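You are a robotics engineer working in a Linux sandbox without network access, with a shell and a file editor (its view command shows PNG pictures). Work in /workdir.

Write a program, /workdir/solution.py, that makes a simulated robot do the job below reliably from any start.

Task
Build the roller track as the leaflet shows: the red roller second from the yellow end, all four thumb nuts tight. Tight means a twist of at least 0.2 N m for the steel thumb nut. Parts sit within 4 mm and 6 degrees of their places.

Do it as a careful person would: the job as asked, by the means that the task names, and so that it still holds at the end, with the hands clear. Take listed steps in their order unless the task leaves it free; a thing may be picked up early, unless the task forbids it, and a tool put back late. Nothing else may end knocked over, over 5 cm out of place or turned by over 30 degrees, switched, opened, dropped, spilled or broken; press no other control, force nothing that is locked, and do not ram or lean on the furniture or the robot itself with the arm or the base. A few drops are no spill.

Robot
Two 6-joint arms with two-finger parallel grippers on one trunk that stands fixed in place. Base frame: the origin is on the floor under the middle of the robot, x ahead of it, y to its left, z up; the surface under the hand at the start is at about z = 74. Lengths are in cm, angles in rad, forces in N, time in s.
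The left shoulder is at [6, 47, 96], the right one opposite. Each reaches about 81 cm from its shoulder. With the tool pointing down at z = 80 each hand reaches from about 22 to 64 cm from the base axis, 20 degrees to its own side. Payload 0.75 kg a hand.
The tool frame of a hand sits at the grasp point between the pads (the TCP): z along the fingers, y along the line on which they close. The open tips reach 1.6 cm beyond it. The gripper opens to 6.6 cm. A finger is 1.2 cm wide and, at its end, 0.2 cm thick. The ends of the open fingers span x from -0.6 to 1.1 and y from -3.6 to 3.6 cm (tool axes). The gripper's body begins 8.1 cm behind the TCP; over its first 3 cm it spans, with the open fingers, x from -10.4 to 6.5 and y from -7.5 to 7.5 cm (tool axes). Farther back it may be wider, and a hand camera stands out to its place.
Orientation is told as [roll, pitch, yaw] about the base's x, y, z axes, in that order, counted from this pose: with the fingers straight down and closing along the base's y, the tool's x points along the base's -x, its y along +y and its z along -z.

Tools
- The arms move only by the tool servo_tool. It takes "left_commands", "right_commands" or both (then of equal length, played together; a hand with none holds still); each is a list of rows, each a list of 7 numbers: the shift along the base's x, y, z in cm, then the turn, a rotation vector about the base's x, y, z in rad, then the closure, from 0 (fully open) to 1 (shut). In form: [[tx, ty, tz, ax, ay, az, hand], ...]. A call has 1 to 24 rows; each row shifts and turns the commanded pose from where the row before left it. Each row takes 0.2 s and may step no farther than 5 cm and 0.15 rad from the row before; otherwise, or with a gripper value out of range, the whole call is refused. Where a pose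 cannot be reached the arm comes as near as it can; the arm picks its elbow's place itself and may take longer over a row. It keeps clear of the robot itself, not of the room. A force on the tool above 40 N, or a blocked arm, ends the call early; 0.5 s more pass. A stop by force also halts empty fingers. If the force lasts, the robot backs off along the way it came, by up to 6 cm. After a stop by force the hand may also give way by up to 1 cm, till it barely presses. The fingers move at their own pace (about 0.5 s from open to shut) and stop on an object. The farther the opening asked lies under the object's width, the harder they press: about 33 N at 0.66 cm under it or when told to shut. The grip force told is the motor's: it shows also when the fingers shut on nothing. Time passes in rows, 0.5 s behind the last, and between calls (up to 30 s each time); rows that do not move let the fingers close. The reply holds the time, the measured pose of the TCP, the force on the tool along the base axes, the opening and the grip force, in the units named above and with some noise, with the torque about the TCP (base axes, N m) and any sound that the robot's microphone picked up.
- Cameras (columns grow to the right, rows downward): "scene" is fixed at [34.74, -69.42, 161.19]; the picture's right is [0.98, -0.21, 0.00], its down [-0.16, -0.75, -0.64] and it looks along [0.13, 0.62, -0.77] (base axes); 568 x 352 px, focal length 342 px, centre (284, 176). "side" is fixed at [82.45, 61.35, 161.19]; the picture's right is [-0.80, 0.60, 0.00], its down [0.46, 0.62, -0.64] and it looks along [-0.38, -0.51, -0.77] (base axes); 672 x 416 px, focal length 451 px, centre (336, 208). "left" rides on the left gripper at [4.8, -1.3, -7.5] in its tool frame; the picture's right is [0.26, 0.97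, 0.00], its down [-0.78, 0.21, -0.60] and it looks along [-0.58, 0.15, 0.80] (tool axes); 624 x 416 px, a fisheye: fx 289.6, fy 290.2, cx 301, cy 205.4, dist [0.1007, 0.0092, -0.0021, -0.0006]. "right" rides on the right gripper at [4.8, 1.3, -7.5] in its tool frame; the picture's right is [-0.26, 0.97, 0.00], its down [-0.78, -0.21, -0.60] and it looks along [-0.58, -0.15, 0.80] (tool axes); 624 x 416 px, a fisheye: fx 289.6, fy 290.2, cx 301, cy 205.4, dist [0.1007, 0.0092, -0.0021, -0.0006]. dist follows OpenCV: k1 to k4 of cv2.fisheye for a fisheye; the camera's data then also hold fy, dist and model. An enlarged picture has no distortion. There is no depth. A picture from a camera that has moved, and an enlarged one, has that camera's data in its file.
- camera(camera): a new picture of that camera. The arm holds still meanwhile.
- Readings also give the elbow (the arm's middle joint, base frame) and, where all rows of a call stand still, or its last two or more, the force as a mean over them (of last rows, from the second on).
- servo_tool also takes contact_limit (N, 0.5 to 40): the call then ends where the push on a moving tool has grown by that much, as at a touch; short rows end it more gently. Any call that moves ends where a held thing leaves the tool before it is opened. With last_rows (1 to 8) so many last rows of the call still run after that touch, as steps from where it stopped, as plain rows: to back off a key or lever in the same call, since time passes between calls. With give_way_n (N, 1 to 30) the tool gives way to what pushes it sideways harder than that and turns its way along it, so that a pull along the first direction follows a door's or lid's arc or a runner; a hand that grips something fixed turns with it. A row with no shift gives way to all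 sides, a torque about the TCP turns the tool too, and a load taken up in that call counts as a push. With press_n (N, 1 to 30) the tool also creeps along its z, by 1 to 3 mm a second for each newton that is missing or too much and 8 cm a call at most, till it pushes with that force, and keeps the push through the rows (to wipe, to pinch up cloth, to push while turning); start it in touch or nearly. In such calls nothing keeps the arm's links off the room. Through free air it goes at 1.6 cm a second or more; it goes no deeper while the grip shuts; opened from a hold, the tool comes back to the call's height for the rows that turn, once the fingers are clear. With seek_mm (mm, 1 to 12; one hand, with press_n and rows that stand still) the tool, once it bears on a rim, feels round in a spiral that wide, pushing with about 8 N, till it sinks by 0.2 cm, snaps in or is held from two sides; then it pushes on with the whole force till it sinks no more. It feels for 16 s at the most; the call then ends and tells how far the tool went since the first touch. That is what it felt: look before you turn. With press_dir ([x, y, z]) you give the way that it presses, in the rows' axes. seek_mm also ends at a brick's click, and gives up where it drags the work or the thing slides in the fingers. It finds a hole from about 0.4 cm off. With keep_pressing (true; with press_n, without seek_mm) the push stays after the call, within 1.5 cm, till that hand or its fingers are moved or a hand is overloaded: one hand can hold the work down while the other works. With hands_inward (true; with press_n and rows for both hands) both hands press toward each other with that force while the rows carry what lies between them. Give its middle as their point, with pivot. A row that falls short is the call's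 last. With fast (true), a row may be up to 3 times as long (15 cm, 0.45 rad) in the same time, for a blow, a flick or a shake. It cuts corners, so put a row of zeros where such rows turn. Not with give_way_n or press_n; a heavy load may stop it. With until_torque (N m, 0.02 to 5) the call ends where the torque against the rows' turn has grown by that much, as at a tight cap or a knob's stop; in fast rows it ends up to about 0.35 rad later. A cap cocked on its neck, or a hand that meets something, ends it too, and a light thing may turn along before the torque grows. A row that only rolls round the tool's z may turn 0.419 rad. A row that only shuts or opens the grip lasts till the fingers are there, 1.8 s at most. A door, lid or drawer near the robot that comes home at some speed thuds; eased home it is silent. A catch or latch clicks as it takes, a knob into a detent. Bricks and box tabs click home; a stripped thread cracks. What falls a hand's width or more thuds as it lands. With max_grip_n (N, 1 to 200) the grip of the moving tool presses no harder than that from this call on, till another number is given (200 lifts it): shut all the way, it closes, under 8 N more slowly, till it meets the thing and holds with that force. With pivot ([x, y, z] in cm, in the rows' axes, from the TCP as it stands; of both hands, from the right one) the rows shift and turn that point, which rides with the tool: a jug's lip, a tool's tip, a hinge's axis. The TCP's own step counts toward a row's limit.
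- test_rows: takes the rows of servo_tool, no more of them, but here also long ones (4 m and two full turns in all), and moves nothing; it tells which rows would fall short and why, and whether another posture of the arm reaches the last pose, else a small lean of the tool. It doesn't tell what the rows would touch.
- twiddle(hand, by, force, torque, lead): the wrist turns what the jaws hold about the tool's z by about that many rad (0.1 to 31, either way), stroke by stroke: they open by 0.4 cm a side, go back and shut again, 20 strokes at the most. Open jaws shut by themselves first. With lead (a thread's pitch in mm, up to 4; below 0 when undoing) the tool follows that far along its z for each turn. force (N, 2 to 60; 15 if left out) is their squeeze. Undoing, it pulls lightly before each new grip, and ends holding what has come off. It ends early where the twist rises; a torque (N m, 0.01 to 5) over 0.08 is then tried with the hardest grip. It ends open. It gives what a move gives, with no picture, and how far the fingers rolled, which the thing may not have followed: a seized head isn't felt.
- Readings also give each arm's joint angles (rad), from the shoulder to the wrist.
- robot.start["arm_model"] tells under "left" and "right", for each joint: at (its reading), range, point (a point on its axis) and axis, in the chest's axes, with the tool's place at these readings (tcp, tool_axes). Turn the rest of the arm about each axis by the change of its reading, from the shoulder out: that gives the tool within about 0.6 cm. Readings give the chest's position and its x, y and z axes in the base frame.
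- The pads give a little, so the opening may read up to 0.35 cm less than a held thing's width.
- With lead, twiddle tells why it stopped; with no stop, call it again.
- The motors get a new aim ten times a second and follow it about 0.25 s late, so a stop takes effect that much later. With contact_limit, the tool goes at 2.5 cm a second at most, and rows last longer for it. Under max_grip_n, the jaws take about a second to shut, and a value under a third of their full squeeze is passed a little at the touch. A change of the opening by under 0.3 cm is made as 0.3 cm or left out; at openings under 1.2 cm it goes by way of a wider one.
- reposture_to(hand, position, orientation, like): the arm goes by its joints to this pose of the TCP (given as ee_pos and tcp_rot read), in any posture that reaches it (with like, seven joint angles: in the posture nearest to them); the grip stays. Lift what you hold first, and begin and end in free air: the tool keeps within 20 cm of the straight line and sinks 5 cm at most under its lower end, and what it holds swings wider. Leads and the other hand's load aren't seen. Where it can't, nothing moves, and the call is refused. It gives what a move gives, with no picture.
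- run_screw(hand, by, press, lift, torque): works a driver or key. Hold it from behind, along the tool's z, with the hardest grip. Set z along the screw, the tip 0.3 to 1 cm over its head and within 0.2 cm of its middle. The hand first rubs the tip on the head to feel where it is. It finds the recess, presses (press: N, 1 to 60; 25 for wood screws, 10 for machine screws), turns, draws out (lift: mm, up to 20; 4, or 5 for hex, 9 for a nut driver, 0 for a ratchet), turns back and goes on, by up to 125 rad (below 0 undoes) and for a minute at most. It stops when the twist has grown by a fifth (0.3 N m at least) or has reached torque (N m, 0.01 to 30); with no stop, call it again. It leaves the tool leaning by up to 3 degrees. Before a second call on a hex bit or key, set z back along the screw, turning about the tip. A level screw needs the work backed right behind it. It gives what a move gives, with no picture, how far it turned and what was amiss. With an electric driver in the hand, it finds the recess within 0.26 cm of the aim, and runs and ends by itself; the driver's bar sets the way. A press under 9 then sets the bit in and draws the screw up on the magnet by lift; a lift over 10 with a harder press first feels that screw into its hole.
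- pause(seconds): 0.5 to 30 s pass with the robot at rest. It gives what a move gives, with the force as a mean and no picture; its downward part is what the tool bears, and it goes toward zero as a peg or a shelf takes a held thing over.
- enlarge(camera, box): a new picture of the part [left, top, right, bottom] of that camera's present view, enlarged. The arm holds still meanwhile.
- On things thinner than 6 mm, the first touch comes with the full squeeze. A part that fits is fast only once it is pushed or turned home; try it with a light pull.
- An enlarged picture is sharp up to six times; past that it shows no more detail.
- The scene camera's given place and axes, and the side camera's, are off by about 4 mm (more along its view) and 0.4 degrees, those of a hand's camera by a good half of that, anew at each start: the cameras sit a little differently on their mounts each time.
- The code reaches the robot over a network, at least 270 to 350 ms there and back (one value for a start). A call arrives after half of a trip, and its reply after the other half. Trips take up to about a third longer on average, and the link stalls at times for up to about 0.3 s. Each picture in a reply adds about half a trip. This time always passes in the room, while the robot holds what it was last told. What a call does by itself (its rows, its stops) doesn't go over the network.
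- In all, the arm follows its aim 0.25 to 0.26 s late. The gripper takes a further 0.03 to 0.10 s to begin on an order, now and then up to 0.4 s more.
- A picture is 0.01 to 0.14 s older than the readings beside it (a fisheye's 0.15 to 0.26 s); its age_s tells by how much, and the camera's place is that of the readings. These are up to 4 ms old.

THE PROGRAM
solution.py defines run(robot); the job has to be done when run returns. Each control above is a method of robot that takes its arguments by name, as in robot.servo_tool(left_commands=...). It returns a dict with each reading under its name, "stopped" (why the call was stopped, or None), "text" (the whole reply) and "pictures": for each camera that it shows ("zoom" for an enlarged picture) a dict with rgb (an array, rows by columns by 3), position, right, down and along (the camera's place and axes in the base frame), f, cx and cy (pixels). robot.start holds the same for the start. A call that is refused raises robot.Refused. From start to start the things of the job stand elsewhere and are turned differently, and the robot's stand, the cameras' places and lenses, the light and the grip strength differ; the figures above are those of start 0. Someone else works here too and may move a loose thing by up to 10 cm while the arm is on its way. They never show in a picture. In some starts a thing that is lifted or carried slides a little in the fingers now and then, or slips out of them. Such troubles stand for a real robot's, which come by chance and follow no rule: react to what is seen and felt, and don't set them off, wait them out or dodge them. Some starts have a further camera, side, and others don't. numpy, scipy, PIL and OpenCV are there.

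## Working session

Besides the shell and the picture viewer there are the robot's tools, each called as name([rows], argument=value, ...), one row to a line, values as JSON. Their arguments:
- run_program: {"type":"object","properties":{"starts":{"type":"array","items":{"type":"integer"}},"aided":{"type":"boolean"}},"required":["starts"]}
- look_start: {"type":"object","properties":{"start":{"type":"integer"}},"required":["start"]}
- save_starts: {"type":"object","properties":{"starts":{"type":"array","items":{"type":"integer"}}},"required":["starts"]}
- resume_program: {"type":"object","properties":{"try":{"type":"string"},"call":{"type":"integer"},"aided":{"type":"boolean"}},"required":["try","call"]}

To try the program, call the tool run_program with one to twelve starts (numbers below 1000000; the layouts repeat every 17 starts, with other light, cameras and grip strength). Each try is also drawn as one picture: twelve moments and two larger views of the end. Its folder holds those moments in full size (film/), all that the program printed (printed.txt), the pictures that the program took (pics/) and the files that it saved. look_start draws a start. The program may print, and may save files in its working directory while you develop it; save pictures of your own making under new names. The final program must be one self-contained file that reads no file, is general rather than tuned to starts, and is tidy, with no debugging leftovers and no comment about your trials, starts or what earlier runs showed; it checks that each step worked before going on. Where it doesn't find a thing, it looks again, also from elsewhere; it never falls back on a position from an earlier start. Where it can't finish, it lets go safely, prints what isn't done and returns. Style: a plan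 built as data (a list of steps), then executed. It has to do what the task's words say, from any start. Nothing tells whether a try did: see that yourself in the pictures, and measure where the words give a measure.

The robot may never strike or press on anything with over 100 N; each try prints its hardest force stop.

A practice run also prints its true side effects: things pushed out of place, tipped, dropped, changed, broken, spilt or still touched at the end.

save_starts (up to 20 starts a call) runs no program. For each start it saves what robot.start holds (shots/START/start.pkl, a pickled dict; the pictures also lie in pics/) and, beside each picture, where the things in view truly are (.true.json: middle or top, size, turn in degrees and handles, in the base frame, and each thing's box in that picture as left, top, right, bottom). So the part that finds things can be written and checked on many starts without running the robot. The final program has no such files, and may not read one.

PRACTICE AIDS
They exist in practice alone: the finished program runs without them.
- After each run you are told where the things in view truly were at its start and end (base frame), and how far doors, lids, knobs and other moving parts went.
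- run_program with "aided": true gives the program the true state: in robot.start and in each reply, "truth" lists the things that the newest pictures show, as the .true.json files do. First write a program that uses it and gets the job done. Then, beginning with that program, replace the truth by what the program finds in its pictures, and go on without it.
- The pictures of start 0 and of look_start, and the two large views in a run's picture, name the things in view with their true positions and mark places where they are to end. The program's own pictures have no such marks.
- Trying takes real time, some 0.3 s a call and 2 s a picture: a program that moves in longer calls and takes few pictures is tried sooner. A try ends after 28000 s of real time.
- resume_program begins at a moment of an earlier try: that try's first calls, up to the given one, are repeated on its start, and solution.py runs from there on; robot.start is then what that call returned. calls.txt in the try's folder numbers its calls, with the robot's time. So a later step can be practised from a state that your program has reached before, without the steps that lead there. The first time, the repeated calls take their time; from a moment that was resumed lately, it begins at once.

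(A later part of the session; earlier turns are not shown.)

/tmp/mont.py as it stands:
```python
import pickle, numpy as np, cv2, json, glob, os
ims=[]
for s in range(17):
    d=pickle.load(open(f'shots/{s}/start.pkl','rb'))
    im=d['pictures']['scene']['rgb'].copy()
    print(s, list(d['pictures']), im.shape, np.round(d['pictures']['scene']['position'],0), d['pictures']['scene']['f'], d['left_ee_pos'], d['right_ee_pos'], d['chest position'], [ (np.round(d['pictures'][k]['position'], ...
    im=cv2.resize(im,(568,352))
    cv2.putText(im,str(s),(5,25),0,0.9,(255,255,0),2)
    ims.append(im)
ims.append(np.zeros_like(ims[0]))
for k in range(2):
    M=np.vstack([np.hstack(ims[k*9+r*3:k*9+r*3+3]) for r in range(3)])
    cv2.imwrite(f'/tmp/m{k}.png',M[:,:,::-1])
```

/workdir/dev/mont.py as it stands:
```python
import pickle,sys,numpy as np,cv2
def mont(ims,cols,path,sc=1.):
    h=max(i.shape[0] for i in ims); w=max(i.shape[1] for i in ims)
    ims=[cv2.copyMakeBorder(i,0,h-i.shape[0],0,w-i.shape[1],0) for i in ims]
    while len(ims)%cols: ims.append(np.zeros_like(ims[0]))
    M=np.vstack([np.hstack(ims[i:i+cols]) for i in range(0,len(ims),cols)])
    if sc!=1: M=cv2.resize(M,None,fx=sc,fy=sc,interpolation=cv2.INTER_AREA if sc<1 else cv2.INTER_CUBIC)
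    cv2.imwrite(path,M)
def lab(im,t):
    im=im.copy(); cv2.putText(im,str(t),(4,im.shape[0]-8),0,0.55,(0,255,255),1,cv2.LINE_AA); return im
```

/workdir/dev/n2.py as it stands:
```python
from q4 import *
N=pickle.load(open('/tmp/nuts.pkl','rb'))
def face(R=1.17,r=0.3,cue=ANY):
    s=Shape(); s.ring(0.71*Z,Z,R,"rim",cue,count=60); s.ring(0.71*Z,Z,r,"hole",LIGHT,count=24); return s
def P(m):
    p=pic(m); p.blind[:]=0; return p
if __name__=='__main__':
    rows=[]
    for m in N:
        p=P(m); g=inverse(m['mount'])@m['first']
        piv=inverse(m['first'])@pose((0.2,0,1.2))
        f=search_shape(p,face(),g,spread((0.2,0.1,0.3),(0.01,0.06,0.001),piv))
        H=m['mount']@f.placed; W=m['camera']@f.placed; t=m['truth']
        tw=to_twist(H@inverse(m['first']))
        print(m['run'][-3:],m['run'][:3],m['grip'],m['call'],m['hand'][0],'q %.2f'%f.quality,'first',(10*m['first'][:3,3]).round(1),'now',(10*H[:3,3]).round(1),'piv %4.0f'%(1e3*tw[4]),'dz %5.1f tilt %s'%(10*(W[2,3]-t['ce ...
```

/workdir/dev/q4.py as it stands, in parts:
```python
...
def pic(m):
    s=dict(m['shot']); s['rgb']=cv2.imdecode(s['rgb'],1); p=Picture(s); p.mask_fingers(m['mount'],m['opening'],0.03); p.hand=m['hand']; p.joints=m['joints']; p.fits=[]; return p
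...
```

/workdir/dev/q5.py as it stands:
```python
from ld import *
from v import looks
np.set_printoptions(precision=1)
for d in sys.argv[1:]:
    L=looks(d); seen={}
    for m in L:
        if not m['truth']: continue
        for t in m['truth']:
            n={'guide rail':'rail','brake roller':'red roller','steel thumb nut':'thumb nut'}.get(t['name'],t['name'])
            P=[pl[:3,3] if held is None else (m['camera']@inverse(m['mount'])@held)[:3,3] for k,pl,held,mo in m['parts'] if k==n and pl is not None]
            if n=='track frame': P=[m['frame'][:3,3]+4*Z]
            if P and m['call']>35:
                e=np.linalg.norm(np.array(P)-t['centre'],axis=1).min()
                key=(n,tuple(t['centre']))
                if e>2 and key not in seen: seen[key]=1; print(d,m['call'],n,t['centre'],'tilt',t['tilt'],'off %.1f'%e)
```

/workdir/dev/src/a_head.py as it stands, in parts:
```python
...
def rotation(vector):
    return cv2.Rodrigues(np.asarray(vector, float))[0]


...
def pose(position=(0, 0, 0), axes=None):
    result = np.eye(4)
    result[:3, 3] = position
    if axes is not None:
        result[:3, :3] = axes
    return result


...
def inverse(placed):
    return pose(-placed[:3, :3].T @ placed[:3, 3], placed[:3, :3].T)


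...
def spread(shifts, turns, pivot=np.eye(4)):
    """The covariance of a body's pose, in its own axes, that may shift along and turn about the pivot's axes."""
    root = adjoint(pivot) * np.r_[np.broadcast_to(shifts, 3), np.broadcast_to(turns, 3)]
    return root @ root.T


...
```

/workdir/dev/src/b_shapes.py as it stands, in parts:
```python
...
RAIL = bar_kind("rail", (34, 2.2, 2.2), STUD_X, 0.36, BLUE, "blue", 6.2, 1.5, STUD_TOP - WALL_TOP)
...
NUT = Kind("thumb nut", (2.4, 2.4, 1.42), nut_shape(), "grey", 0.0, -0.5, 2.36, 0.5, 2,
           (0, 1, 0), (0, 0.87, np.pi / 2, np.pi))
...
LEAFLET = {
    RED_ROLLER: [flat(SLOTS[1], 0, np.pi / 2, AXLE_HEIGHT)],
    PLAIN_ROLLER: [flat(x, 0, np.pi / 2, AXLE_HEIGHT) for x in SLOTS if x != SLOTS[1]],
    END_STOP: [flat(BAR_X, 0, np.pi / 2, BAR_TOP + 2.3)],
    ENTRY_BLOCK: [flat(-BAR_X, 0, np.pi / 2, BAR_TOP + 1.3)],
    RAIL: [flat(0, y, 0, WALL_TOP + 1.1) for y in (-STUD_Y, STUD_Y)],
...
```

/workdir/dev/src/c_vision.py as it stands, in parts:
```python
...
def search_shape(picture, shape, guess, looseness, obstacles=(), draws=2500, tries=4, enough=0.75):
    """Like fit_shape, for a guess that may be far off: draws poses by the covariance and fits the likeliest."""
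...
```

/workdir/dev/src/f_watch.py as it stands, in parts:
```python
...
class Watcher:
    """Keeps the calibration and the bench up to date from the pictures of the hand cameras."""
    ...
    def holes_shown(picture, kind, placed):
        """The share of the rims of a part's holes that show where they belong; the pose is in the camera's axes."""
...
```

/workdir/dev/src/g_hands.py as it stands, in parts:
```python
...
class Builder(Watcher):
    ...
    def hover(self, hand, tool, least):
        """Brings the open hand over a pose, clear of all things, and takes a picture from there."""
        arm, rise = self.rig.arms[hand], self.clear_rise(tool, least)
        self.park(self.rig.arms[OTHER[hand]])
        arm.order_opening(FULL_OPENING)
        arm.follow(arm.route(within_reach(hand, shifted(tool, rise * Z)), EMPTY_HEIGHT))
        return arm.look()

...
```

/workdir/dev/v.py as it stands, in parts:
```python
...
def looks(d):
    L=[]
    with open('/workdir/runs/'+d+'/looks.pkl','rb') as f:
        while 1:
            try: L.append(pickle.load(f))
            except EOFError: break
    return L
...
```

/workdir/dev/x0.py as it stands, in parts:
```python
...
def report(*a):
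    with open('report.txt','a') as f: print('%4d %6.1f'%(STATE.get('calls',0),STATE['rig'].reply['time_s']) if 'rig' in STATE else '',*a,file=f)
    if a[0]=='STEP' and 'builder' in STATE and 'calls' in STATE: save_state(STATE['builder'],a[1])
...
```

```bash
cd /workdir/dev; timeout 500 python q5.py 021_start308 021_start309 021_start316 021_start317 2>&1 | cut -c1-120 | head -40; grep -E "TAKE|TROUBLE" ../runs/021_start308/report.txt | cut -c1-120; grep -E "^318" /tmp/n2.txt | cut -c1-110; awk '$7<0.62' /tmp/n2.txt | awk '{print $1,$4,$7,$NF}' | tr '\n' ';'
```

```text
021_start308 50 plain roller [43.8, 51.1, 1.7] tilt 99 off 75.1
021_start308 58 plain roller [43.4, 43.4, 1.5] tilt 14 off 74.8
021_start308 201 thumb nut [34.2, 6.0, 74.7] tilt 0 off 5.4
021_start309 634 thumb nut [50.9, -44.0, 75.3] tilt 90 off 2.7
021_start316 269 plain roller [55.0, -31.4, 76.1] tilt 22 off 4.4
021_start316 887 thumb nut [30.0, -50.2, 74.7] tilt 180 off 3.5
021_start316 1157 entry block [33.6, 13.1, 78.3] tilt 0 off 57.5
021_start317 55 rail [32.8, 5.3, 75.1] tilt 0 off 2.7
021_start317 80 rail [33.0, 10.8, 75.1] tilt 0 off 5.2
021_start317 103 rail [33.8, 9.2, 77.9] tilt 5 off 5.1
021_start317 116 rail [33.1, 10.6, 75.1] tilt 0 off 5.2
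021_start317 235 thumb nut [44.5, -13.4, 74.7] tilt 0 off 3.3
021_start317 856 thumb nut [34.4, -26.4, 74.7] tilt 0 off 2.9
021_start317 969 thumb nut [44.5, -31.7, 74.7] tilt 180 off 5.0
  37   67.3 TAKE rail left 0.03 [30.9 13.4 75.1] to [40.5 60.  75.1] 
  58  107.3 TAKE rail left 0.06 [34.8 11.2 75. ] to [31.5 -4.5 75.1] 
  78  135.5 TAKE rail right 0.04 [32.2 -5.1 75.1] to [ 42.  -39.   75.1] 
 100  171.8 TAKE end stop left 0.10 [37.5 39.9 76.3] to [33.   0.  76.3] 
 121  205.8 TAKE end stop right 0.02 [33.1 -0.2 76.3] to [ 36.  -25.5  76.3] 
 142  240.6 TAKE thumb nut left 0.00 [26.4  1.3 74.7] to [39.  45.  74.7] 
 163  276.6 TAKE thumb nut right 0.00 [ 38.2 -14.4  74.7] to [33.   0.  74.7] 
 182  306.8 TAKE thumb nut left 0.00 [33.5  0.7 74.7] to [31.5 33.  74.7] 
 194  331.1 TROUBLE lay each thumb nut ready a move was stopped: stopped in row 11 (left hand): the held thing left the 
 224  371.1 TAKE thumb nut left 0.00 [34.   6.1 74.7] to [28.5 33.  74.7] 
 243  407.5 TAKE plain roller right 0.01 [ 51.  -14.8  75.8] to [ 36.  -46.5  75.5] 
 263  442.0 TROUBLE lay each plain roller ready the plain roller cannot be brought within reach
 293  483.6 TROUBLE lay each plain roller ready the plain roller cannot be brought within reach
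 320  527.6 TROUBLE lay each plain roller ready the plain roller cannot be brought within reach
 347  571.9 TROUBLE lay each plain roller ready the plain roller cannot be brought within reach
 399  653.3 TROUBLE lay each plain roller ready the plain roller cannot be brought within reach
318 021 1 123 r q 0.85 first [ 2.   0.  13.7] now [ 2.   0.4 13.8] piv   -4 dz   0.4 tilt 1
318 021 1 125 r q 0.90 first [ 2.   0.  13.7] now [ 2.1  0.3 13.7] piv    1 dz   0.8 tilt 1
318 021 2 143 l q 0.75 first [ 1.5  0.  12.6] now [ 1.6  0.5 11.7] piv   11 dz   0.5 tilt 0
318 021 2 146 l q 0.94 first [ 1.5  0.  12.6] now [ 1.4  0.4 12.1] piv   10 dz   1.1 tilt 1
318 021 3 162 r q 0.93 first [ 1.3  0.  11.7] now [ 1.5  0.3 10.6] piv   -5 dz   0.9 tilt 0
318 021 3 164 r q 0.90 first [ 1.3  0.  11.7] now [ 1.6  0.3 10.6] piv    6 dz   1.0 tilt 0
318 021 4 181 l q 0.71 first [ 3.  0. 13.] now [ 2.6  0.5 12.7] piv    5 dz   0.8 tilt 0
318 021 4 184 l q 0.81 first [ 3.  0. 13.] now [ 2.7  0.4 12.7] piv   14 dz   1.4 tilt 1
318 021 5 497 l q 0.86 first [ 2.7  0.  12.6] now [ 2.7  0.4 12.7] piv   14 dz   0.0 tilt 0
318 021 5 499 l q 0.86 first [ 2.7  0.  12.6] now [ 3.   0.3 14.5] piv   21 dz   1.3 tilt 1
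318 021 5 501 l q 0.88 first [ 2.7  0.  12.6] now [ 2.9  0.3 14.8] piv   -8 dz   1.8 tilt 2
318 021 5 508 l q 0.44 first [ 2.7  0.  12.6] now [ 1.5  0.4 13. ] piv   34 dz   0.6 tilt 21
318 021 5 511 l q 0.33 first [ 2.7  0.  12.6] now [ 1.6  0.2 12.3] piv    0 dz   2.5 tilt 1
318 021 5 518 l q 0.35 first [ 2.7  0.  12.6] now [ 1.8  0.4 12.6] piv   16 dz  -0.8 tilt 34
318 021 5 521 l q 0.33 first [ 2.7  0.  12.6] now [ 0.5  0.2 10.8] piv   22 dz   3.3 tilt 0
318 021 5 526 l q 0.31 first [ 2.7  0.  12.6] now [ 1.7  0.2 10.6] piv  -17 dz   1.7 tilt 0
318 021 5 529 l q 0.25 first [ 2.7  0.  12.6] now [0.7 0.3 9.8] piv   12 dz   3.6 tilt 5
318 021 6 574 l q 0.58 first [ 1.   0.  11.6] now [ 0.8  0.4 13.9] piv   10 dz  -4.1 tilt 180
318 021 6 576 l q 0.64 first [ 1.   0.  11.6] now [ 1.   0.4 13.4] piv   16 dz  -3.2 tilt 180
318 021 6 578 l q 0.71 first [ 1.   0.  11.6] now [ 0.9  0.3 13.4] piv   15 dz  -3.6 tilt 167
318 021 6 582 l q 0.69 first [ 1.   0.  11.6] now [ 0.9  0.3 13.3] piv   15 dz  -3.0 tilt 167
204 698 0.42 13;307 292 0.61 1;307 786 0.30 18;307 788 0.42 24;307 791 0.26 1;307 798 0.25 24;307 859 0.32 40;307 861 0.36 44;307 863 0.23 42;309 612 0.45 10;309 616 0.55 5;309 624 0.32 39;309 627 0.23 43;311 677 0.43 25;311 682 0.36 2;311 689 0.37 32;311 691 0.29 56;311 694 0.42 29;311 696 0.29 29;311 809 0.45 24;311 812 0.38 1;311 817 0.33 19;311 819 0.36 44;311 826 0.36 11;311 833 0.26 20;312 745 0.51 19;312 748 0.45 2;312 770 0.26 9;312 773 0.14 12;313 597 0.33 40;313 599 0.31 39;313 964 0.30 34;313 966 0.30 39;313 969 0.51 2;313 974 0.31 37;313 976 0.39 36;314 620 0.60 13;314 623 0.55 5;314 630 0.30 6;315 587 0.37 31;315 590 0.38 1;315 598 0.29 19;316 527 0.45 20;316 531 0.30 2;316 537 0.30 31;316 539 0.24 32;316 858 0.21 32;316 861 0.23 0;316 866 0.26 0;316 868 0.24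 32;316 872 0.25 0;316 877 0.13 25;316 880 0.30 24;317 837 0.30 31;317 840 0.31 3;317 847 0.37 65;317 849 0.27 39;317 939 0.48 20;317 941 0.43 2;317 948 0.26 38;317 950 0.25 2;317 956 0.27 6;317 958 0.31 4;317 1076 0.38 25;317 1079 0.32 1;317 1086 0.32 42;317 1093 0.23 6;317 1096 0.23 2;318 508 0.44 21;318 511 0.33 1;318 518 0.35 34;318 521 0.33 0;318 526 0.31 0;318 529 0.25 5;318 574 0.58 180;
```

```bash
cd /workdir/dev; cat > n4.py <<'E'
# hover pictures of nuts: upright vs flipped
from q4 import *
import glob,os,re
out=[]
for d in sorted(glob.glob('/workdir/runs/021*')):
    calls=[];lines=open(d+'/report.txt').read().split('\n')
    for a,b in zip(lines,lines[1:]):
        if 'part thumb nut' in a and 'holes' in b: calls.append(int(a.split()[0]))
    L={m['call']:m for m in looks(os.path.basename(d)) if m['call'] in calls}
    for c,m in L.items():
        W=m['camera']@m['fits'][0][1]; cs=[t for t in m['truth'] if t['name']=='steel thumb nut']
        t=min(cs,key=lambda t:np.linalg.norm(np.array(t['centre'])-W[:3,3]))
        out.append(dict(run=d[-3:],call=c,shot=m['shot'],mount=m['mount'],opening=m['opening'],hand=m['hand'],joints=m['joints'],camera=m['camera'],W=W,truth=t))
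pickle.dump(out,open('/tmp/hover.pkl','wb'))
E
python n4.py; cat > n5.py <<'E'
from n2 import *
for m in pickle.load(open('/tmp/hover.pkl','rb')):
    p=pic(m); V=inverse(m['camera']); r=[]
    for ang in (0,np.pi):
        g=V@pose(m['W'][:3,3],rotation(ang*Y))
        f=search_shape(p,NUT.shape,g,spread((.3,.3,.1),(0.008,0.008,0.001)),enough=.95); r+=[f.quality,Watcher.holes_shown(p,NUT,f.placed)]
    g=V@pose(m['W'][:3,3]); f=search_shape(p,face(),g,spread((.3,.3,.1),(0.008,0.008,0.001)),enough=.95); r+=[f.quality,Watcher.holes_shown(p,NUT,f.placed)]
    print(m['run'],m['call'],m['truth']['tilt'],np.round(r,2))
E
python n5.py > /tmp/n5.txt; awk '$3>20' /tmp/n5.txt; echo; awk '$3<=20' /tmp/n5.txt | tr -d '[]' | awk '{print $4-$6,$0}' | sort -n | head -12; awk '$3<=20' /tmp/n5.txt | tr -d '[]' | sort -k8 -n | head -12; wc -l /tmp/n5.txt
```

```text
316 912 180 [0.79 0.67 0.55 1.   0.87 0.62]
317 994 180 [0.69 0.62 0.59 1.   0.82 0.62]
318 569 180 [0.58 0.83 0.46 0.58 0.64 0.79]

0.42 311 866 0 0.82 1.   0.4  1.   0.94 1.  
0.42 312 579 0 0.85 1.   0.43 0.79 0.98 1.  
0.42 314 587 0 0.76 1.   0.34 1.   0.85 1.  
0.42 317 653 0 0.77 1.   0.35 0.88 0.87 1.  
0.43 313 631 0 0.73 1.   0.3  0.58 0.81 1.  
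0.44 309 590 0 0.75 1.   0.31 0.58 0.85 1.  
0.45 307 759 0 0.81 1.   0.36 1.   0.86 1.  
0.45 316 755 0 0.83 1.   0.38 0.71 0.96 1.  
0.46 307 121 0 0.82 1.   0.36 1.   0.9  1.  
0.46 309 932 0 0.82 1.   0.36 1.   0.94 1.  
0.47 310 197 0 0.76 1.   0.29 0.71 0.86 1.  
0.47 310 235 0 0.67 1.   0.2  0.25 0.81 1.  
310 235 0 0.67 1.   0.2  0.25 0.81 1.  
313 631 0 0.73 1.   0.3  0.58 0.81 1.  
309 590 0 0.75 1.   0.31 0.58 0.85 1.  
314 587 0 0.76 1.   0.34 1.   0.85 1.  
307 759 0 0.81 1.   0.36 1.   0.86 1.  
310 197 0 0.76 1.   0.29 0.71 0.86 1.  
311 576 0 0.77 1.   0.3  1.   0.87 1.  
317 653 0 0.77 1.   0.35 0.88 0.87 1.  
309 166 0 0.8  1.   0.28 0.54 0.89 1.  
314 502 0 0.79 1.   0.32 0.79 0.89 1.  
307 121 0 0.82 1.   0.36 1.   0.9  1.  
307 836 0 0.81 1.   0.33 1.   0.9  1.  
105 /tmp/n5.txt
```

```bash
cd /workdir/runs; grep -E "examine|TURN" 021_start3*/report.txt 020_start*/report.txt | cut -c5-170; cd ../dev; python v.py 021_start316:912r+021_start317:994r+021_start318:569r+021_start310:235r 4 4 "(250,90,370,200)"
```

```text
start309/report.txt: 668 1135.5   examine thumb nut ['0.07', '0.33', '0.48', '0.00']
start309/report.txt: 668 1135.5 TURN thumb nut right 3.21 [ 51.6 -44.1  76.4] [-0.6  0.2 -0.8] [ 49.6 -42.7  76.4] [-0.1  0.6 -0.8]
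start309/report.txt: 692 1192.0   examine thumb nut ['0.00', '0.35', '0.44', '0.29']
start309/report.txt: 692 1192.0 TURN thumb nut right 0.32 [ 50.  -40.9  76.4] [ 0.1 -0.6 -0.8] [ 49.8 -42.8  76.3] [ 0.2  0.6 -0.8]
start309/report.txt: 716 1250.3   examine thumb nut ['0.78', '0.32', '0.21', '0.00']
start311/report.txt: 737 1324.9   examine thumb nut ['0.14', '0.34', '0.55', '0.00']
start311/report.txt: 737 1324.9 TURN thumb nut right 3.41 [ 33.7 -25.1  76.5] [ 0.1  0.5 -0.9] [ 43.7 -33.5  76.5] [-0.2  0.5 -0.9]
start311/report.txt: 762 1384.0   examine thumb nut ['0.00', '0.39', '0.62', '0.32']
start311/report.txt: 762 1384.0 TURN thumb nut right 0.36 [ 43.3 -32.2  76.7] [ 0.2 -0.6 -0.8] [ 44.8 -32.6  76. ] [-0.6 -0.2 -0.8]
start311/report.txt: 787 1445.2   examine thumb nut ['0.80', '0.32', '0.22', '0.00']
start313/report.txt:1042 1898.6   examine thumb nut ['0.18', '0.35', '0.61', '0.35']
start313/report.txt:1042 1898.6 TURN thumb nut right 3.73 [ 33.8 -26.4  76.6] [ 0.  0. -1.] [ 37.5 -31.5  76.6] [-0.  0. -1.]
start313/report.txt:1068 1956.3   examine thumb nut ['0.00', '0.41', '0.60', '0.35']
start313/report.txt:1068 1956.3 TURN thumb nut right 0.37 [ 37.1 -30.6  76.7] [ 0.3 -0.5 -0.8] [ 38.  -32.5  76. ] [-0.3  0.6 -0.8]
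start313/report.txt:1094 2017.0   examine thumb nut ['0.81', '0.32', '0.20', '0.20']
start314/report.txt: 679 1159.7   examine thumb nut ['-0.40', '0.00', '0.00', '0.00']
start315/report.txt:  49  106.1   examine rail ['0.49', '0.68']
start315/report.txt:  49  106.1 TURN rail right 1.19 [27.9 -6.4 76.5] [ 0.  0. -1.] [26.7 -6.3 76.3] [ 0.8 -0.1 -0.5]
start316/report.txt: 921 1768.0   examine thumb nut ['0.32', '0.31', '0.34', '0.68']
start316/report.txt: 921 1768.0 TURN thumb nut right 0.43 [ 29.2 -51.3  75.9] [-0.   0.6 -0.8] [ 29.2 -51.4  76.5] [-0.   0.6 -0.8]
start316/report.txt: 947 1836.7   examine thumb nut ['0.00', '0.34', '0.56', '0.00']
start316/report.txt: 947 1836.7 TURN thumb nut right 0.43 [ 29.  -49.7  76.4] [ 0.  -0.6 -0.8] [ 29.  -51.7  76.3] [-0.   0.6 -0.8]
start316/report.txt: 972 1897.3   examine thumb nut ['0.81', '0.31', '0.18', '0.00']
start316/report.txt:1166 2294.6   examine entry block ['-0.00', '0.45']
start316/report.txt:1166 2294.6 TURN entry block right 1.11 [ 50.7 -40.8  76.9] [ 0.  0. -1.] [ 48.9 -47.9  76.7] [ 0.4  0.7 -0.5]
start316/report.txt:1240 2425.7   examine entry block ['0.03', '0.43']
start316/report.txt:1240 2425.7 TURN entry block right 1.12 [ 51.  -40.7  76.9] [ 0.  0. -1.] [ 48.9 -48.   76.7] [ 0.4  0.7 -0.5]
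start316/report.txt:1315 2559.2   examine entry block ['-0.13', '0.22']
start316/report.txt:1381 2677.0   examine entry block ['0.03', '0.42']
start316/report.txt:1381 2677.0 TURN entry block right 1.12 [ 51.  -40.7  76.9] [ 0.  0. -1.] [ 48.9 -48.   76.7] [ 0.4  0.7 -0.5]
start316/report.txt:1455 2808.7   examine entry block ['-0.18', '0.26']
start317/report.txt:  89  174.1   examine rail ['0.35', '0.73']
start317/report.txt:  89  174.1 TURN rail right 1.19 [33.8 -0.3 76.5] [ 0.  0. -1.] [32.6 -0.4 76.3] [ 0.8  0.1 -0.5]
start317/report.txt:1003 1815.4   examine thumb nut ['0.38', '0.30', '0.30', '0.64']
start317/report.txt:1003 1815.4 TURN thumb nut right 0.28 [ 45.6 -30.7  75.9] [-0.5 -0.3 -0.8] [ 45.6 -29.5  76.5] [ 0.6 -0.3 -0.8]
start317/report.txt:1028 1873.3   examine thumb nut ['0.00', '0.38', '0.50', '0.00']
start317/report.txt:1028 1873.3 TURN thumb nut right 0.29 [ 47.4 -30.   76.4] [-0.5  0.3 -0.8] [ 45.6 -28.9  76.3] [ 0.6 -0.3 -0.8]
start317/report.txt:1052 1931.2   examine thumb nut ['0.83', '0.32', '0.28', '0.19']
start201/report.txt:  46   97.0   examine thumb nut {0: np.float64(0.81), 0.87: np.float64(0.29), 1.5707963267948966: np.float64(0.2), 3.141592653589793: np.float64(0
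start201/report.txt:  46   97.0 TURN thumb nut right 3.03 [ 48.1 -33.6  76.3] [-0.5 -0.  -0.9] [ 48.1 -33.6  76.3] [-0.5  0.  -0.9]
start201/report.txt:  73  151.3   examine thumb nut {0: np.float64(0.81), 0.87: np.float64(0.3), 1.5707963267948966: np.float64(0.22), 3.141592653589793: np.float64(0
start201/report.txt:  73  151.3 TURN thumb nut right 3.03 [ 48.3 -33.6  76.5] [-0.5 -0.  -0.9] [ 48.3 -33.6  76.5] [-0.5 -0.  -0.9]
start201/report.txt:  99  205.6   examine thumb nut {0: np.float64(0.82), 0.87: np.float64(0.32), 1.5707963267948966: np.float64(0.22), 3.141592653589793: np.float64(
start201/report.txt: 108  237.9   examine thumb nut {0: np.float64(0.81), 0.87: np.float64(0.28), 1.5707963267948966: np.float64(0.19), 3.141592653589793: np.float64(
start201/report.txt: 117  269.7   examine thumb nut {0: np.float64(0.77), 0.87: np.float64(0.29), 1.5707963267948966: np.float64(0.22), 3.141592653589793: np.float64(
start201/report.txt: 117  269.7 TURN thumb nut right 0.17 [ 43.8 -22.3  76.4] [ 0.5  0.  -0.9] [ 42.9 -22.   76.5] [-0.3 -0.2 -0.9]
start201/report.txt: 143  325.8   examine thumb nut {0: np.float64(0.8), 0.87: np.float64(0.29), 1.5707963267948966: np.float64(0.2), 3.141592653589793: np.float64(0.
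start201/report.txt: 152  358.2   examine thumb nut {0: np.float64(0.77), 0.87: np.float64(0.27), 1.5707963267948966: np.float64(0.19), 3.141592653589793: np.float64(
start201/report.txt: 152  358.2 TURN entry block left 0.62 [33.2 40.7 77.1] [ 0.  0. -1.] [32.3 39.6 76.6] [ 0.4  0.7 -0.5]
start201/report.txt: 179  419.8   examine entry block {0: np.float64(0.34), 1.5707963267948966: np.float64(0.82)}
start201/report.txt: 188  448.4   examine entry block {0: np.float64(0.35), 1.5707963267948966: np.float64(0.73)}
start201/report.txt: 188  448.4 TURN entry block left 0.52 [32.3 39.6 76.9] [ 0.  0. -1.] [33.1 41.  76.7] [-0.4 -0.7 -0.5]
start201/report.txt: 214  501.5   examine entry block {0: np.float64(0.83), 1.5707963267948966: np.float64(0.39)}
start201/report.txt: 214  501.5 TURN rail left 1.93 [45.5 10.3 76.5] [ 0.  0. -1.] [40.7 53.5 76.3] [ 0.4 -0.7 -0.5]
start201/report.txt: 242  563.6   examine rail {0: np.float64(0.86), 1.5707963267948966: np.float64(0.82)}
start201/report.txt: 251  592.0   examine rail {0: np.float64(0.86), 1.5707963267948966: np.float64(0.81)}
start202/report.txt:  46   98.9   examine thumb nut {0: np.float64(0.8), 0.87: np.float64(0.32), 1.5707963267948966: np.float64(0.22), 3.141592653589793: np.float64(0
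start202/report.txt:  46   98.9 TURN thumb nut right 3.03 [ 40.8 -30.3  76.3] [-0.5  0.  -0.9] [ 40.8 -30.3  76.3] [-0.5 -0.  -0.9]
start202/report.txt:  71  153.2   examine thumb nut {0: np.float64(0.8), 0.87: np.float64(0.33), 1.5707963267948966: np.float64(0.19), 3.141592653589793: np.float64(0
start202/report.txt:  71  153.2 TURN thumb nut right 3.03 [ 41.1 -30.2  76.5] [-0.5 -0.  -0.9] [ 41.1 -30.2  76.5] [-0.5  0.  -0.9]
start202/report.txt:  96  206.8   examine thumb nut {0: np.float64(0.81), 0.87: np.float64(0.31), 1.5707963267948966: np.float64(0.21), 3.141592653589793: np.float64(
start202/report.txt: 105  239.2   examine thumb nut {0: np.float64(0.8), 0.87: np.float64(0.34), 1.5707963267948966: np.float64(0.19), 3.141592653589793: np.float64(0
start202/report.txt: 115  273.4   examine thumb nut {0: np.float64(0.82), 0.87: np.float64(0.33), 1.5707963267948966: np.float64(0.2), 3.141592653589793: np.float64(0
start202/report.txt: 115  273.4 TURN thumb nut right 3.00 [ 45.2 -46.8  76.1] [-0.6 -0.  -0.8] [ 45.2 -46.8  76.1] [-0.6  0.  -0.8]
start202/report.txt: 144  332.4   examine thumb nut {0: np.float64(0.83), 0.87: np.float64(0.33), 1.5707963267948966: np.float64(0.3), 3.141592653589793: np.float64(0
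start202/report.txt: 153  365.4   examine thumb nut {0: np.float64(0.83), 0.87: np.float64(0.35), 1.5707963267948966: np.float64(0.19), 3.141592653589793: np.float64(
start202/report.txt: 153  365.4 TURN entry block left 0.68 [35.9 28.9 77.1] [ 0.  0. -1.] [36.3 29.  76.6] [ 0.7  0.4 -0.5]
start202/report.txt: 182  429.9   examine entry block {0: np.float64(0.33), 1.5707963267948966: np.float64(0.87)}
start202/report.txt: 191  459.2   examine entry block {0: np.float64(0.31), 1.5707963267948966: np.float64(0.9)}
start202/report.txt: 191  459.2 TURN entry block left 0.62 [37.  29.4 76.9] [ 0.  0. -1.] [37.8 29.  76.7] [ 0.7  0.4 -0.5]
start202/report.txt: 217  516.2   examine entry block {0: np.float64(0.89), 1.5707963267948966: np.float64(0.39)}
start202/report.txt: 217  516.2 TURN rail left 1.34 [29.2  7.6 76.6] [ 0.  0. -1.] [25.4 19.1 76.3] [-0.4 -0.7 -0.5]
start202/report.txt: 244  577.5   examine rail {0: np.float64(0.05), 1.5707963267948966: np.float64(0.04)}
start202/report.txt: 253  606.6   examine rail {0: np.float64(0.04), 1.5707963267948966: np.float64(0.05)}
start202/report.txt:    yaw, angle = self.examine(part, hand)
start202/report.txt:  File "solution.py", line 1353, in examine
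start203/report.txt:  46   99.7   examine thumb nut {0: np.float64(0.78), 0.87: np.float64(0.3), 1.5707963267948966: np.float64(0.18), 3.141592653589793: np.float64(0
start203/report.txt:  46   99.7 TURN thumb nut right 3.15 [ 35.5 -32.6  76.3] [-0.5 -0.  -0.9] [ 35.1 -31.9  76.3] [-0.2 -0.4 -0.9]
start203/report.txt:  71  157.5   examine thumb nut {0: np.float64(0.8), 0.87: np.float64(0.3), 1.5707963267948966: np.float64(0.17), 3.141592653589793: np.float64(0.
start203/report.txt:  71  157.5 TURN thumb nut right 3.03 [ 35.  -31.8  76.5] [-0.2 -0.4 -0.9] [ 35.  -31.8  76.5] [-0.2 -0.4 -0.9]
start203/report.txt:  95  211.3   examine thumb nut {0: np.float64(0.82), 0.87: np.float64(0.33), 1.5707963267948966: np.float64(0.17), 3.141592653589793: np.float64(
start203/report.txt: 104  244.2   examine thumb nut {0: np.float64(0.81), 0.87: np.float64(0.31), 1.5707963267948966: np.float64(0.23), 3.141592653589793: np.float64(
start203/report.txt: 113  277.7   examine thumb nut {0: np.float64(0.8), 0.87: np.float64(0.32), 1.5707963267948966: np.float64(0.17), 3.141592653589793: np.float64(0
start203/report.txt: 113  277.7 TURN thumb nut right 3.02 [ 35.4 -42.2  76.3] [-0.5 -0.  -0.9] [ 35.4 -42.2  76.3] [-0.5  0.  -0.9]
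start203/report.txt: 139  333.2   examine thumb nut {0: np.float64(0.81), 0.87: np.float64(0.32), 1.5707963267948966: 0, 3.141592653589793: np.float64(0.2)}
start203/report.txt: 148  366.1   examine thumb nut {0: np.float64(0.79), 0.87: np.float64(0.31), 1.5707963267948966: 0, 3.141592653589793: np.float64(0.2)}
start203/report.txt: 148  366.1 TURN entry block left 0.64 [30.5 34.5 77.1] [ 0.  0. -1.] [30.3 35.9 76.6] [-0.  -0.8 -0.5]
start204/report.txt:  46   97.5   examine thumb nut {0: np.float64(0.81), 0.87: np.float64(0.33), 1.5707963267948966: np.float64(0.18), 3.141592653589793: np.float64(
start204/report.txt:  46   97.5 TURN thumb nut right 0.54 [ 34.6 -27.7  76.3] [ 0.5 -0.  -0.9] [ 36.7 -28.4  76. ] [-0.8  0.4 -0.5]
start204/report.txt:  72  156.3   examine thumb nut {0: np.float64(0.2), 0.87: np.float64(0.37), 1.5707963267948966: np.float64(0.51), 3.141592653589793: 0}
start204/report.txt:  72  156.3 TURN thumb nut right 0.45 [ 35.5 -26.9  76.6] [ 0.6 -0.4 -0.7] [ 37.2 -27.2  75.6] [-0.6 -0.  -0.8]
start204/report.txt:  96  213.2   examine thumb nut {0: np.float64(0.44), 0.87: np.float64(0.28), 1.5707963267948966: np.float64(0.33), 3.141592653589793: np.float64(
start204/report.txt: 105  245.4   examine thumb nut {0: np.float64(0.52), 0.87: np.float64(0.31), 1.5707963267948966: np.float64(0.33), 3.141592653589793: np.float64(
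start204/report.txt: 114  278.0   examine thumb nut {0: np.float64(0.79), 0.87: np.float64(0.29), 1.5707963267948966: np.float64(0.18), 3.141592653589793: np.float64(
start204/report.txt: 114  278.0 TURN thumb nut right 1.06 [ 45.8 -25.5  76.3] [ 0.  0. -1.] [ 46.6 -26.5  76.2] [-0.4  0.7 -0.6]
start204/report.txt: 140  334.7   examine thumb nut {0: np.float64(0.8), 0.87: np.float64(0.32), 1.5707963267948966: np.float64(0.17), 3.141592653589793: np.float64(0
start204/report.txt: 149  367.0   examine thumb nut {0: np.float64(0.8), 0.87: np.float64(0.3), 1.5707963267948966: 0, 3.141592653589793: np.float64(0.32)}
start204/report.txt: 149  367.0 TURN entry block left 0.52 [36.4 28.6 77.1] [ 0.  0. -1.] [38.1 28.7 76.6] [-0.8 -0.  -0.5]
start204/report.txt: 176  425.9   examine entry block {0: np.float64(0.35), 1.5707963267948966: np.float64(0.83)}
start204/report.txt: 185  454.5   examine entry block {0: np.float64(0.37), 1.5707963267948966: np.float64(0.81)}
start204/report.txt: 185  454.5 TURN entry block left 0.56 [37.  28.5 76.9] [ 0.  0. -1.] [40.3 28.4 76.7] [ 0.   0.8 -0.5]
start204/report.txt: 211  511.0   examine entry block {0: np.float64(0.91), 1.5707963267948966: np.float64(0.37)}
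start204/report.txt: 211  511.0 TURN rail right 1.51 [37.3 -5.5 76.6] [ 0.  0. -1.] [ 39.  -43.2  76.3] [-0.   0.8 -0.5]
start204/report.txt: 239  572.7   examine rail {0: np.float64(0.87), 1.5707963267948966: np.float64(0.81)}
start204/report.txt: 248  601.5   examine rail {0: np.float64(0.88), 1.5707963267948966: np.float64(0.82)}
```

View /tmp/v.png

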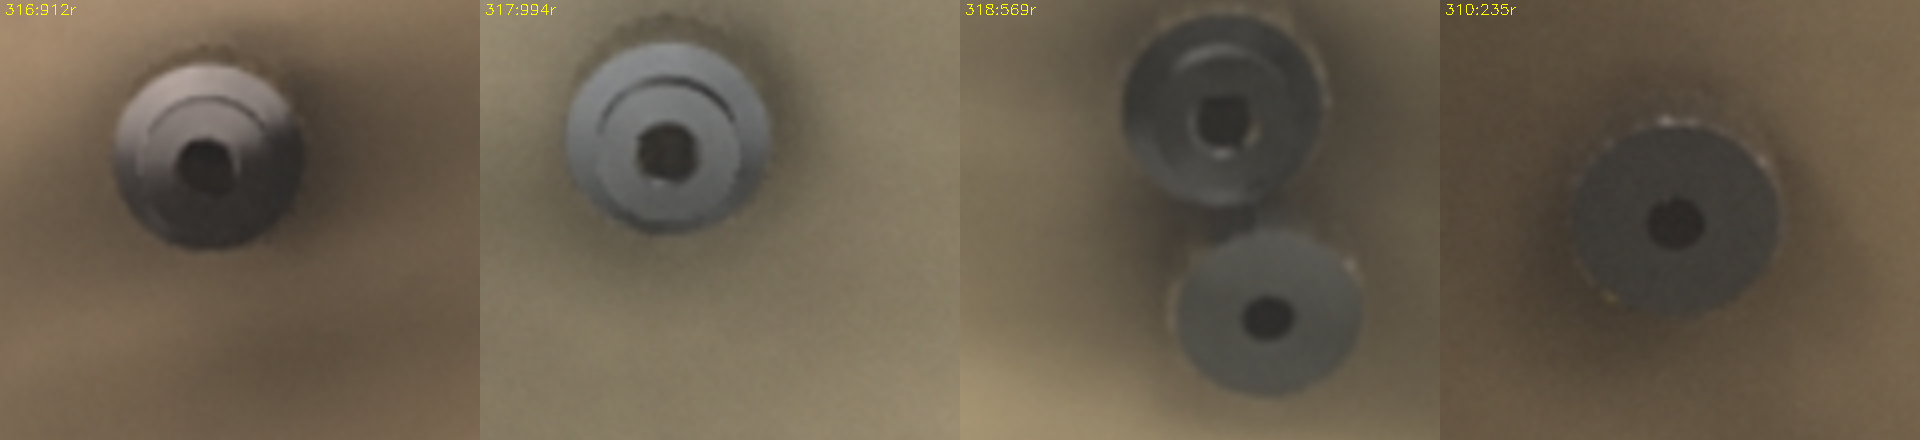

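```bash
cd /workdir/dev; python - <<'E'
from q4 import *
np.set_printoptions(precision=2)
L={m['call']:m for m in looks('021_start313') if 465<m['call']<560}
for c,m in L.items():
    h=[(i,h) for i,(n,p,h,mo) in enumerate(m['parts']) if h is not None]
    if not h: continue
    W=m['camera']@m['fits'][0][1]; t=min([t for t in m['truth'] if t['name']=='guide rail'],key=lambda t:np.linalg.norm(np.array(t['centre'])-W[:3,3]))
    print(c,W[:3,3],'x',W[:3,0]*100,'z',W[:3,2]*100,t['centre'],t['yaw'],t['tilt'],t['foot_top_z'],m['joints'],(m['frame']@LEAFLET[RAIL][0])[:3,3],m['frame'][:2,0]*100)
E
python v.py 021_start313:473,478,489 3 1; grep -A3 "^ 486" ../runs/021_start313/report.txt | head -2 | cut -c1-400
```

```text
470 [ 51.03 -37.65  75.02] x [96.63 25.72 -0.41] z [  0.43  -0.04 100.  ] [51.4, -37.7, 75.1] -165.0 0 [74.0, 76.2] [ 0.17  0.54  1.88  0.06  0.72 -0.07] [25.06  0.32 79.9 ] [  -0.2 -100. ]
473 [24.98  0.37 85.06] x [  0.18 100.    -0.85] z [  0.25   0.85 100.  ] [25.3, 0.4, 85.1] -90.0 1 [83.9, 86.4] [ 1.11  0.47  1.58  0.06  1.1  -0.44] [25.06  0.32 79.9 ] [  -0.2 -100. ]
478 [25.    0.3  83.66] x [  0.36 100.    -0.25] z [  0.12   0.25 100.  ] [25.3, 0.3, 83.7] -90.0 0 [82.5, 84.8] [ 1.11  0.49  1.6   0.06  1.06 -0.44] [25.06  0.33 79.9 ] [  -0.25 -100.  ]
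489 [ 50.54 -37.5   77.75] x [96.92 23.67  6.81] z [-7.02  0.05 99.75] [50.8, -37.4, 78.5] -165.0 8 [75.0, 81.9] [ 0.19  0.48  1.89  0.04  0.78 -0.04] [25.06  0.33 79.9 ] [  -0.25 -100.  ]
532 [ 52.39 -46.69  75.01] x [100.     0.51  -0.33] z [  0.33  -0.05 100.  ] [52.7, -46.8, 75.1] -180.0 0 [74.0, 76.2] [-0.02  0.6   1.75  0.06  0.92 -0.  ] [24.62 -0.33 79.9 ] [  1.23 -99.99]
535 [24.54 -0.49 84.81] x [-1.07 99.99 -0.92] z [ 0.52  0.93 99.99] [24.9, -0.4, 84.9] -90.0 1 [83.6, 86.1] [ 1.14  0.52  1.51  0.01  1.24 -0.41] [24.62 -0.33 79.9 ] [  1.23 -99.99]
537 [24.67 -0.25 83.84] x [-1.39 99.98  1.04] z [-0.48 -1.05 99.99] [25.0, -0.2, 83.8] -89.0 0 [82.6, 85.0] [ 1.14  0.53  1.53  0.    1.19 -0.41] [24.63 -0.34 79.9 ] [  1.24 -99.99]
543 [24.65 -0.34 79.91] x [-1.39 99.99  0.28] z [ -0.08  -0.28 100.  ] [25.0, -0.3, 79.9] -89.0 0 [78.8, 81.0] [ 1.14  0.6   1.55  0.    1.11 -0.4 ] [24.63 -0.34 79.9 ] [  1.24 -99.99]
555 [ 51.31 -37.44  75.03] x [96.2  27.32 -0.16] z [  0.2   -0.14 100.  ] [51.6, -37.5, 75.1] -164.0 0 [74.0, 76.3] [ 0.17  0.54  1.87  0.06  0.73 -0.08] [24.65 -0.4  79.9 ] [  1.42 -99.99]
558 [41.85 -0.28 84.82] x [-2.26 99.97 -0.98] z [ 1.21  1.01 99.99] [42.2, -0.3, 84.8] -89.0 1 [83.5, 86.1] [ 0.82  0.78  1.02  0.07  1.35 -0.75] [24.65 -0.4  79.9 ] [  1.42 -99.99]
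 486  818.5 NOTE stops so far: 1, the hardest at 40 N | stopped in row 6 (right hand): the force on the tool passed its limit at 40 N (the readings are from after the stop); the commanded pose is now the measured one
 486  818.5 TROUBLE mount rail 1 a move was stopped: stopped in row 6 (right hand): the force on the tool passed its limit at 40 N (the readings are from after the stop); the commanded pose is now the measured one
```

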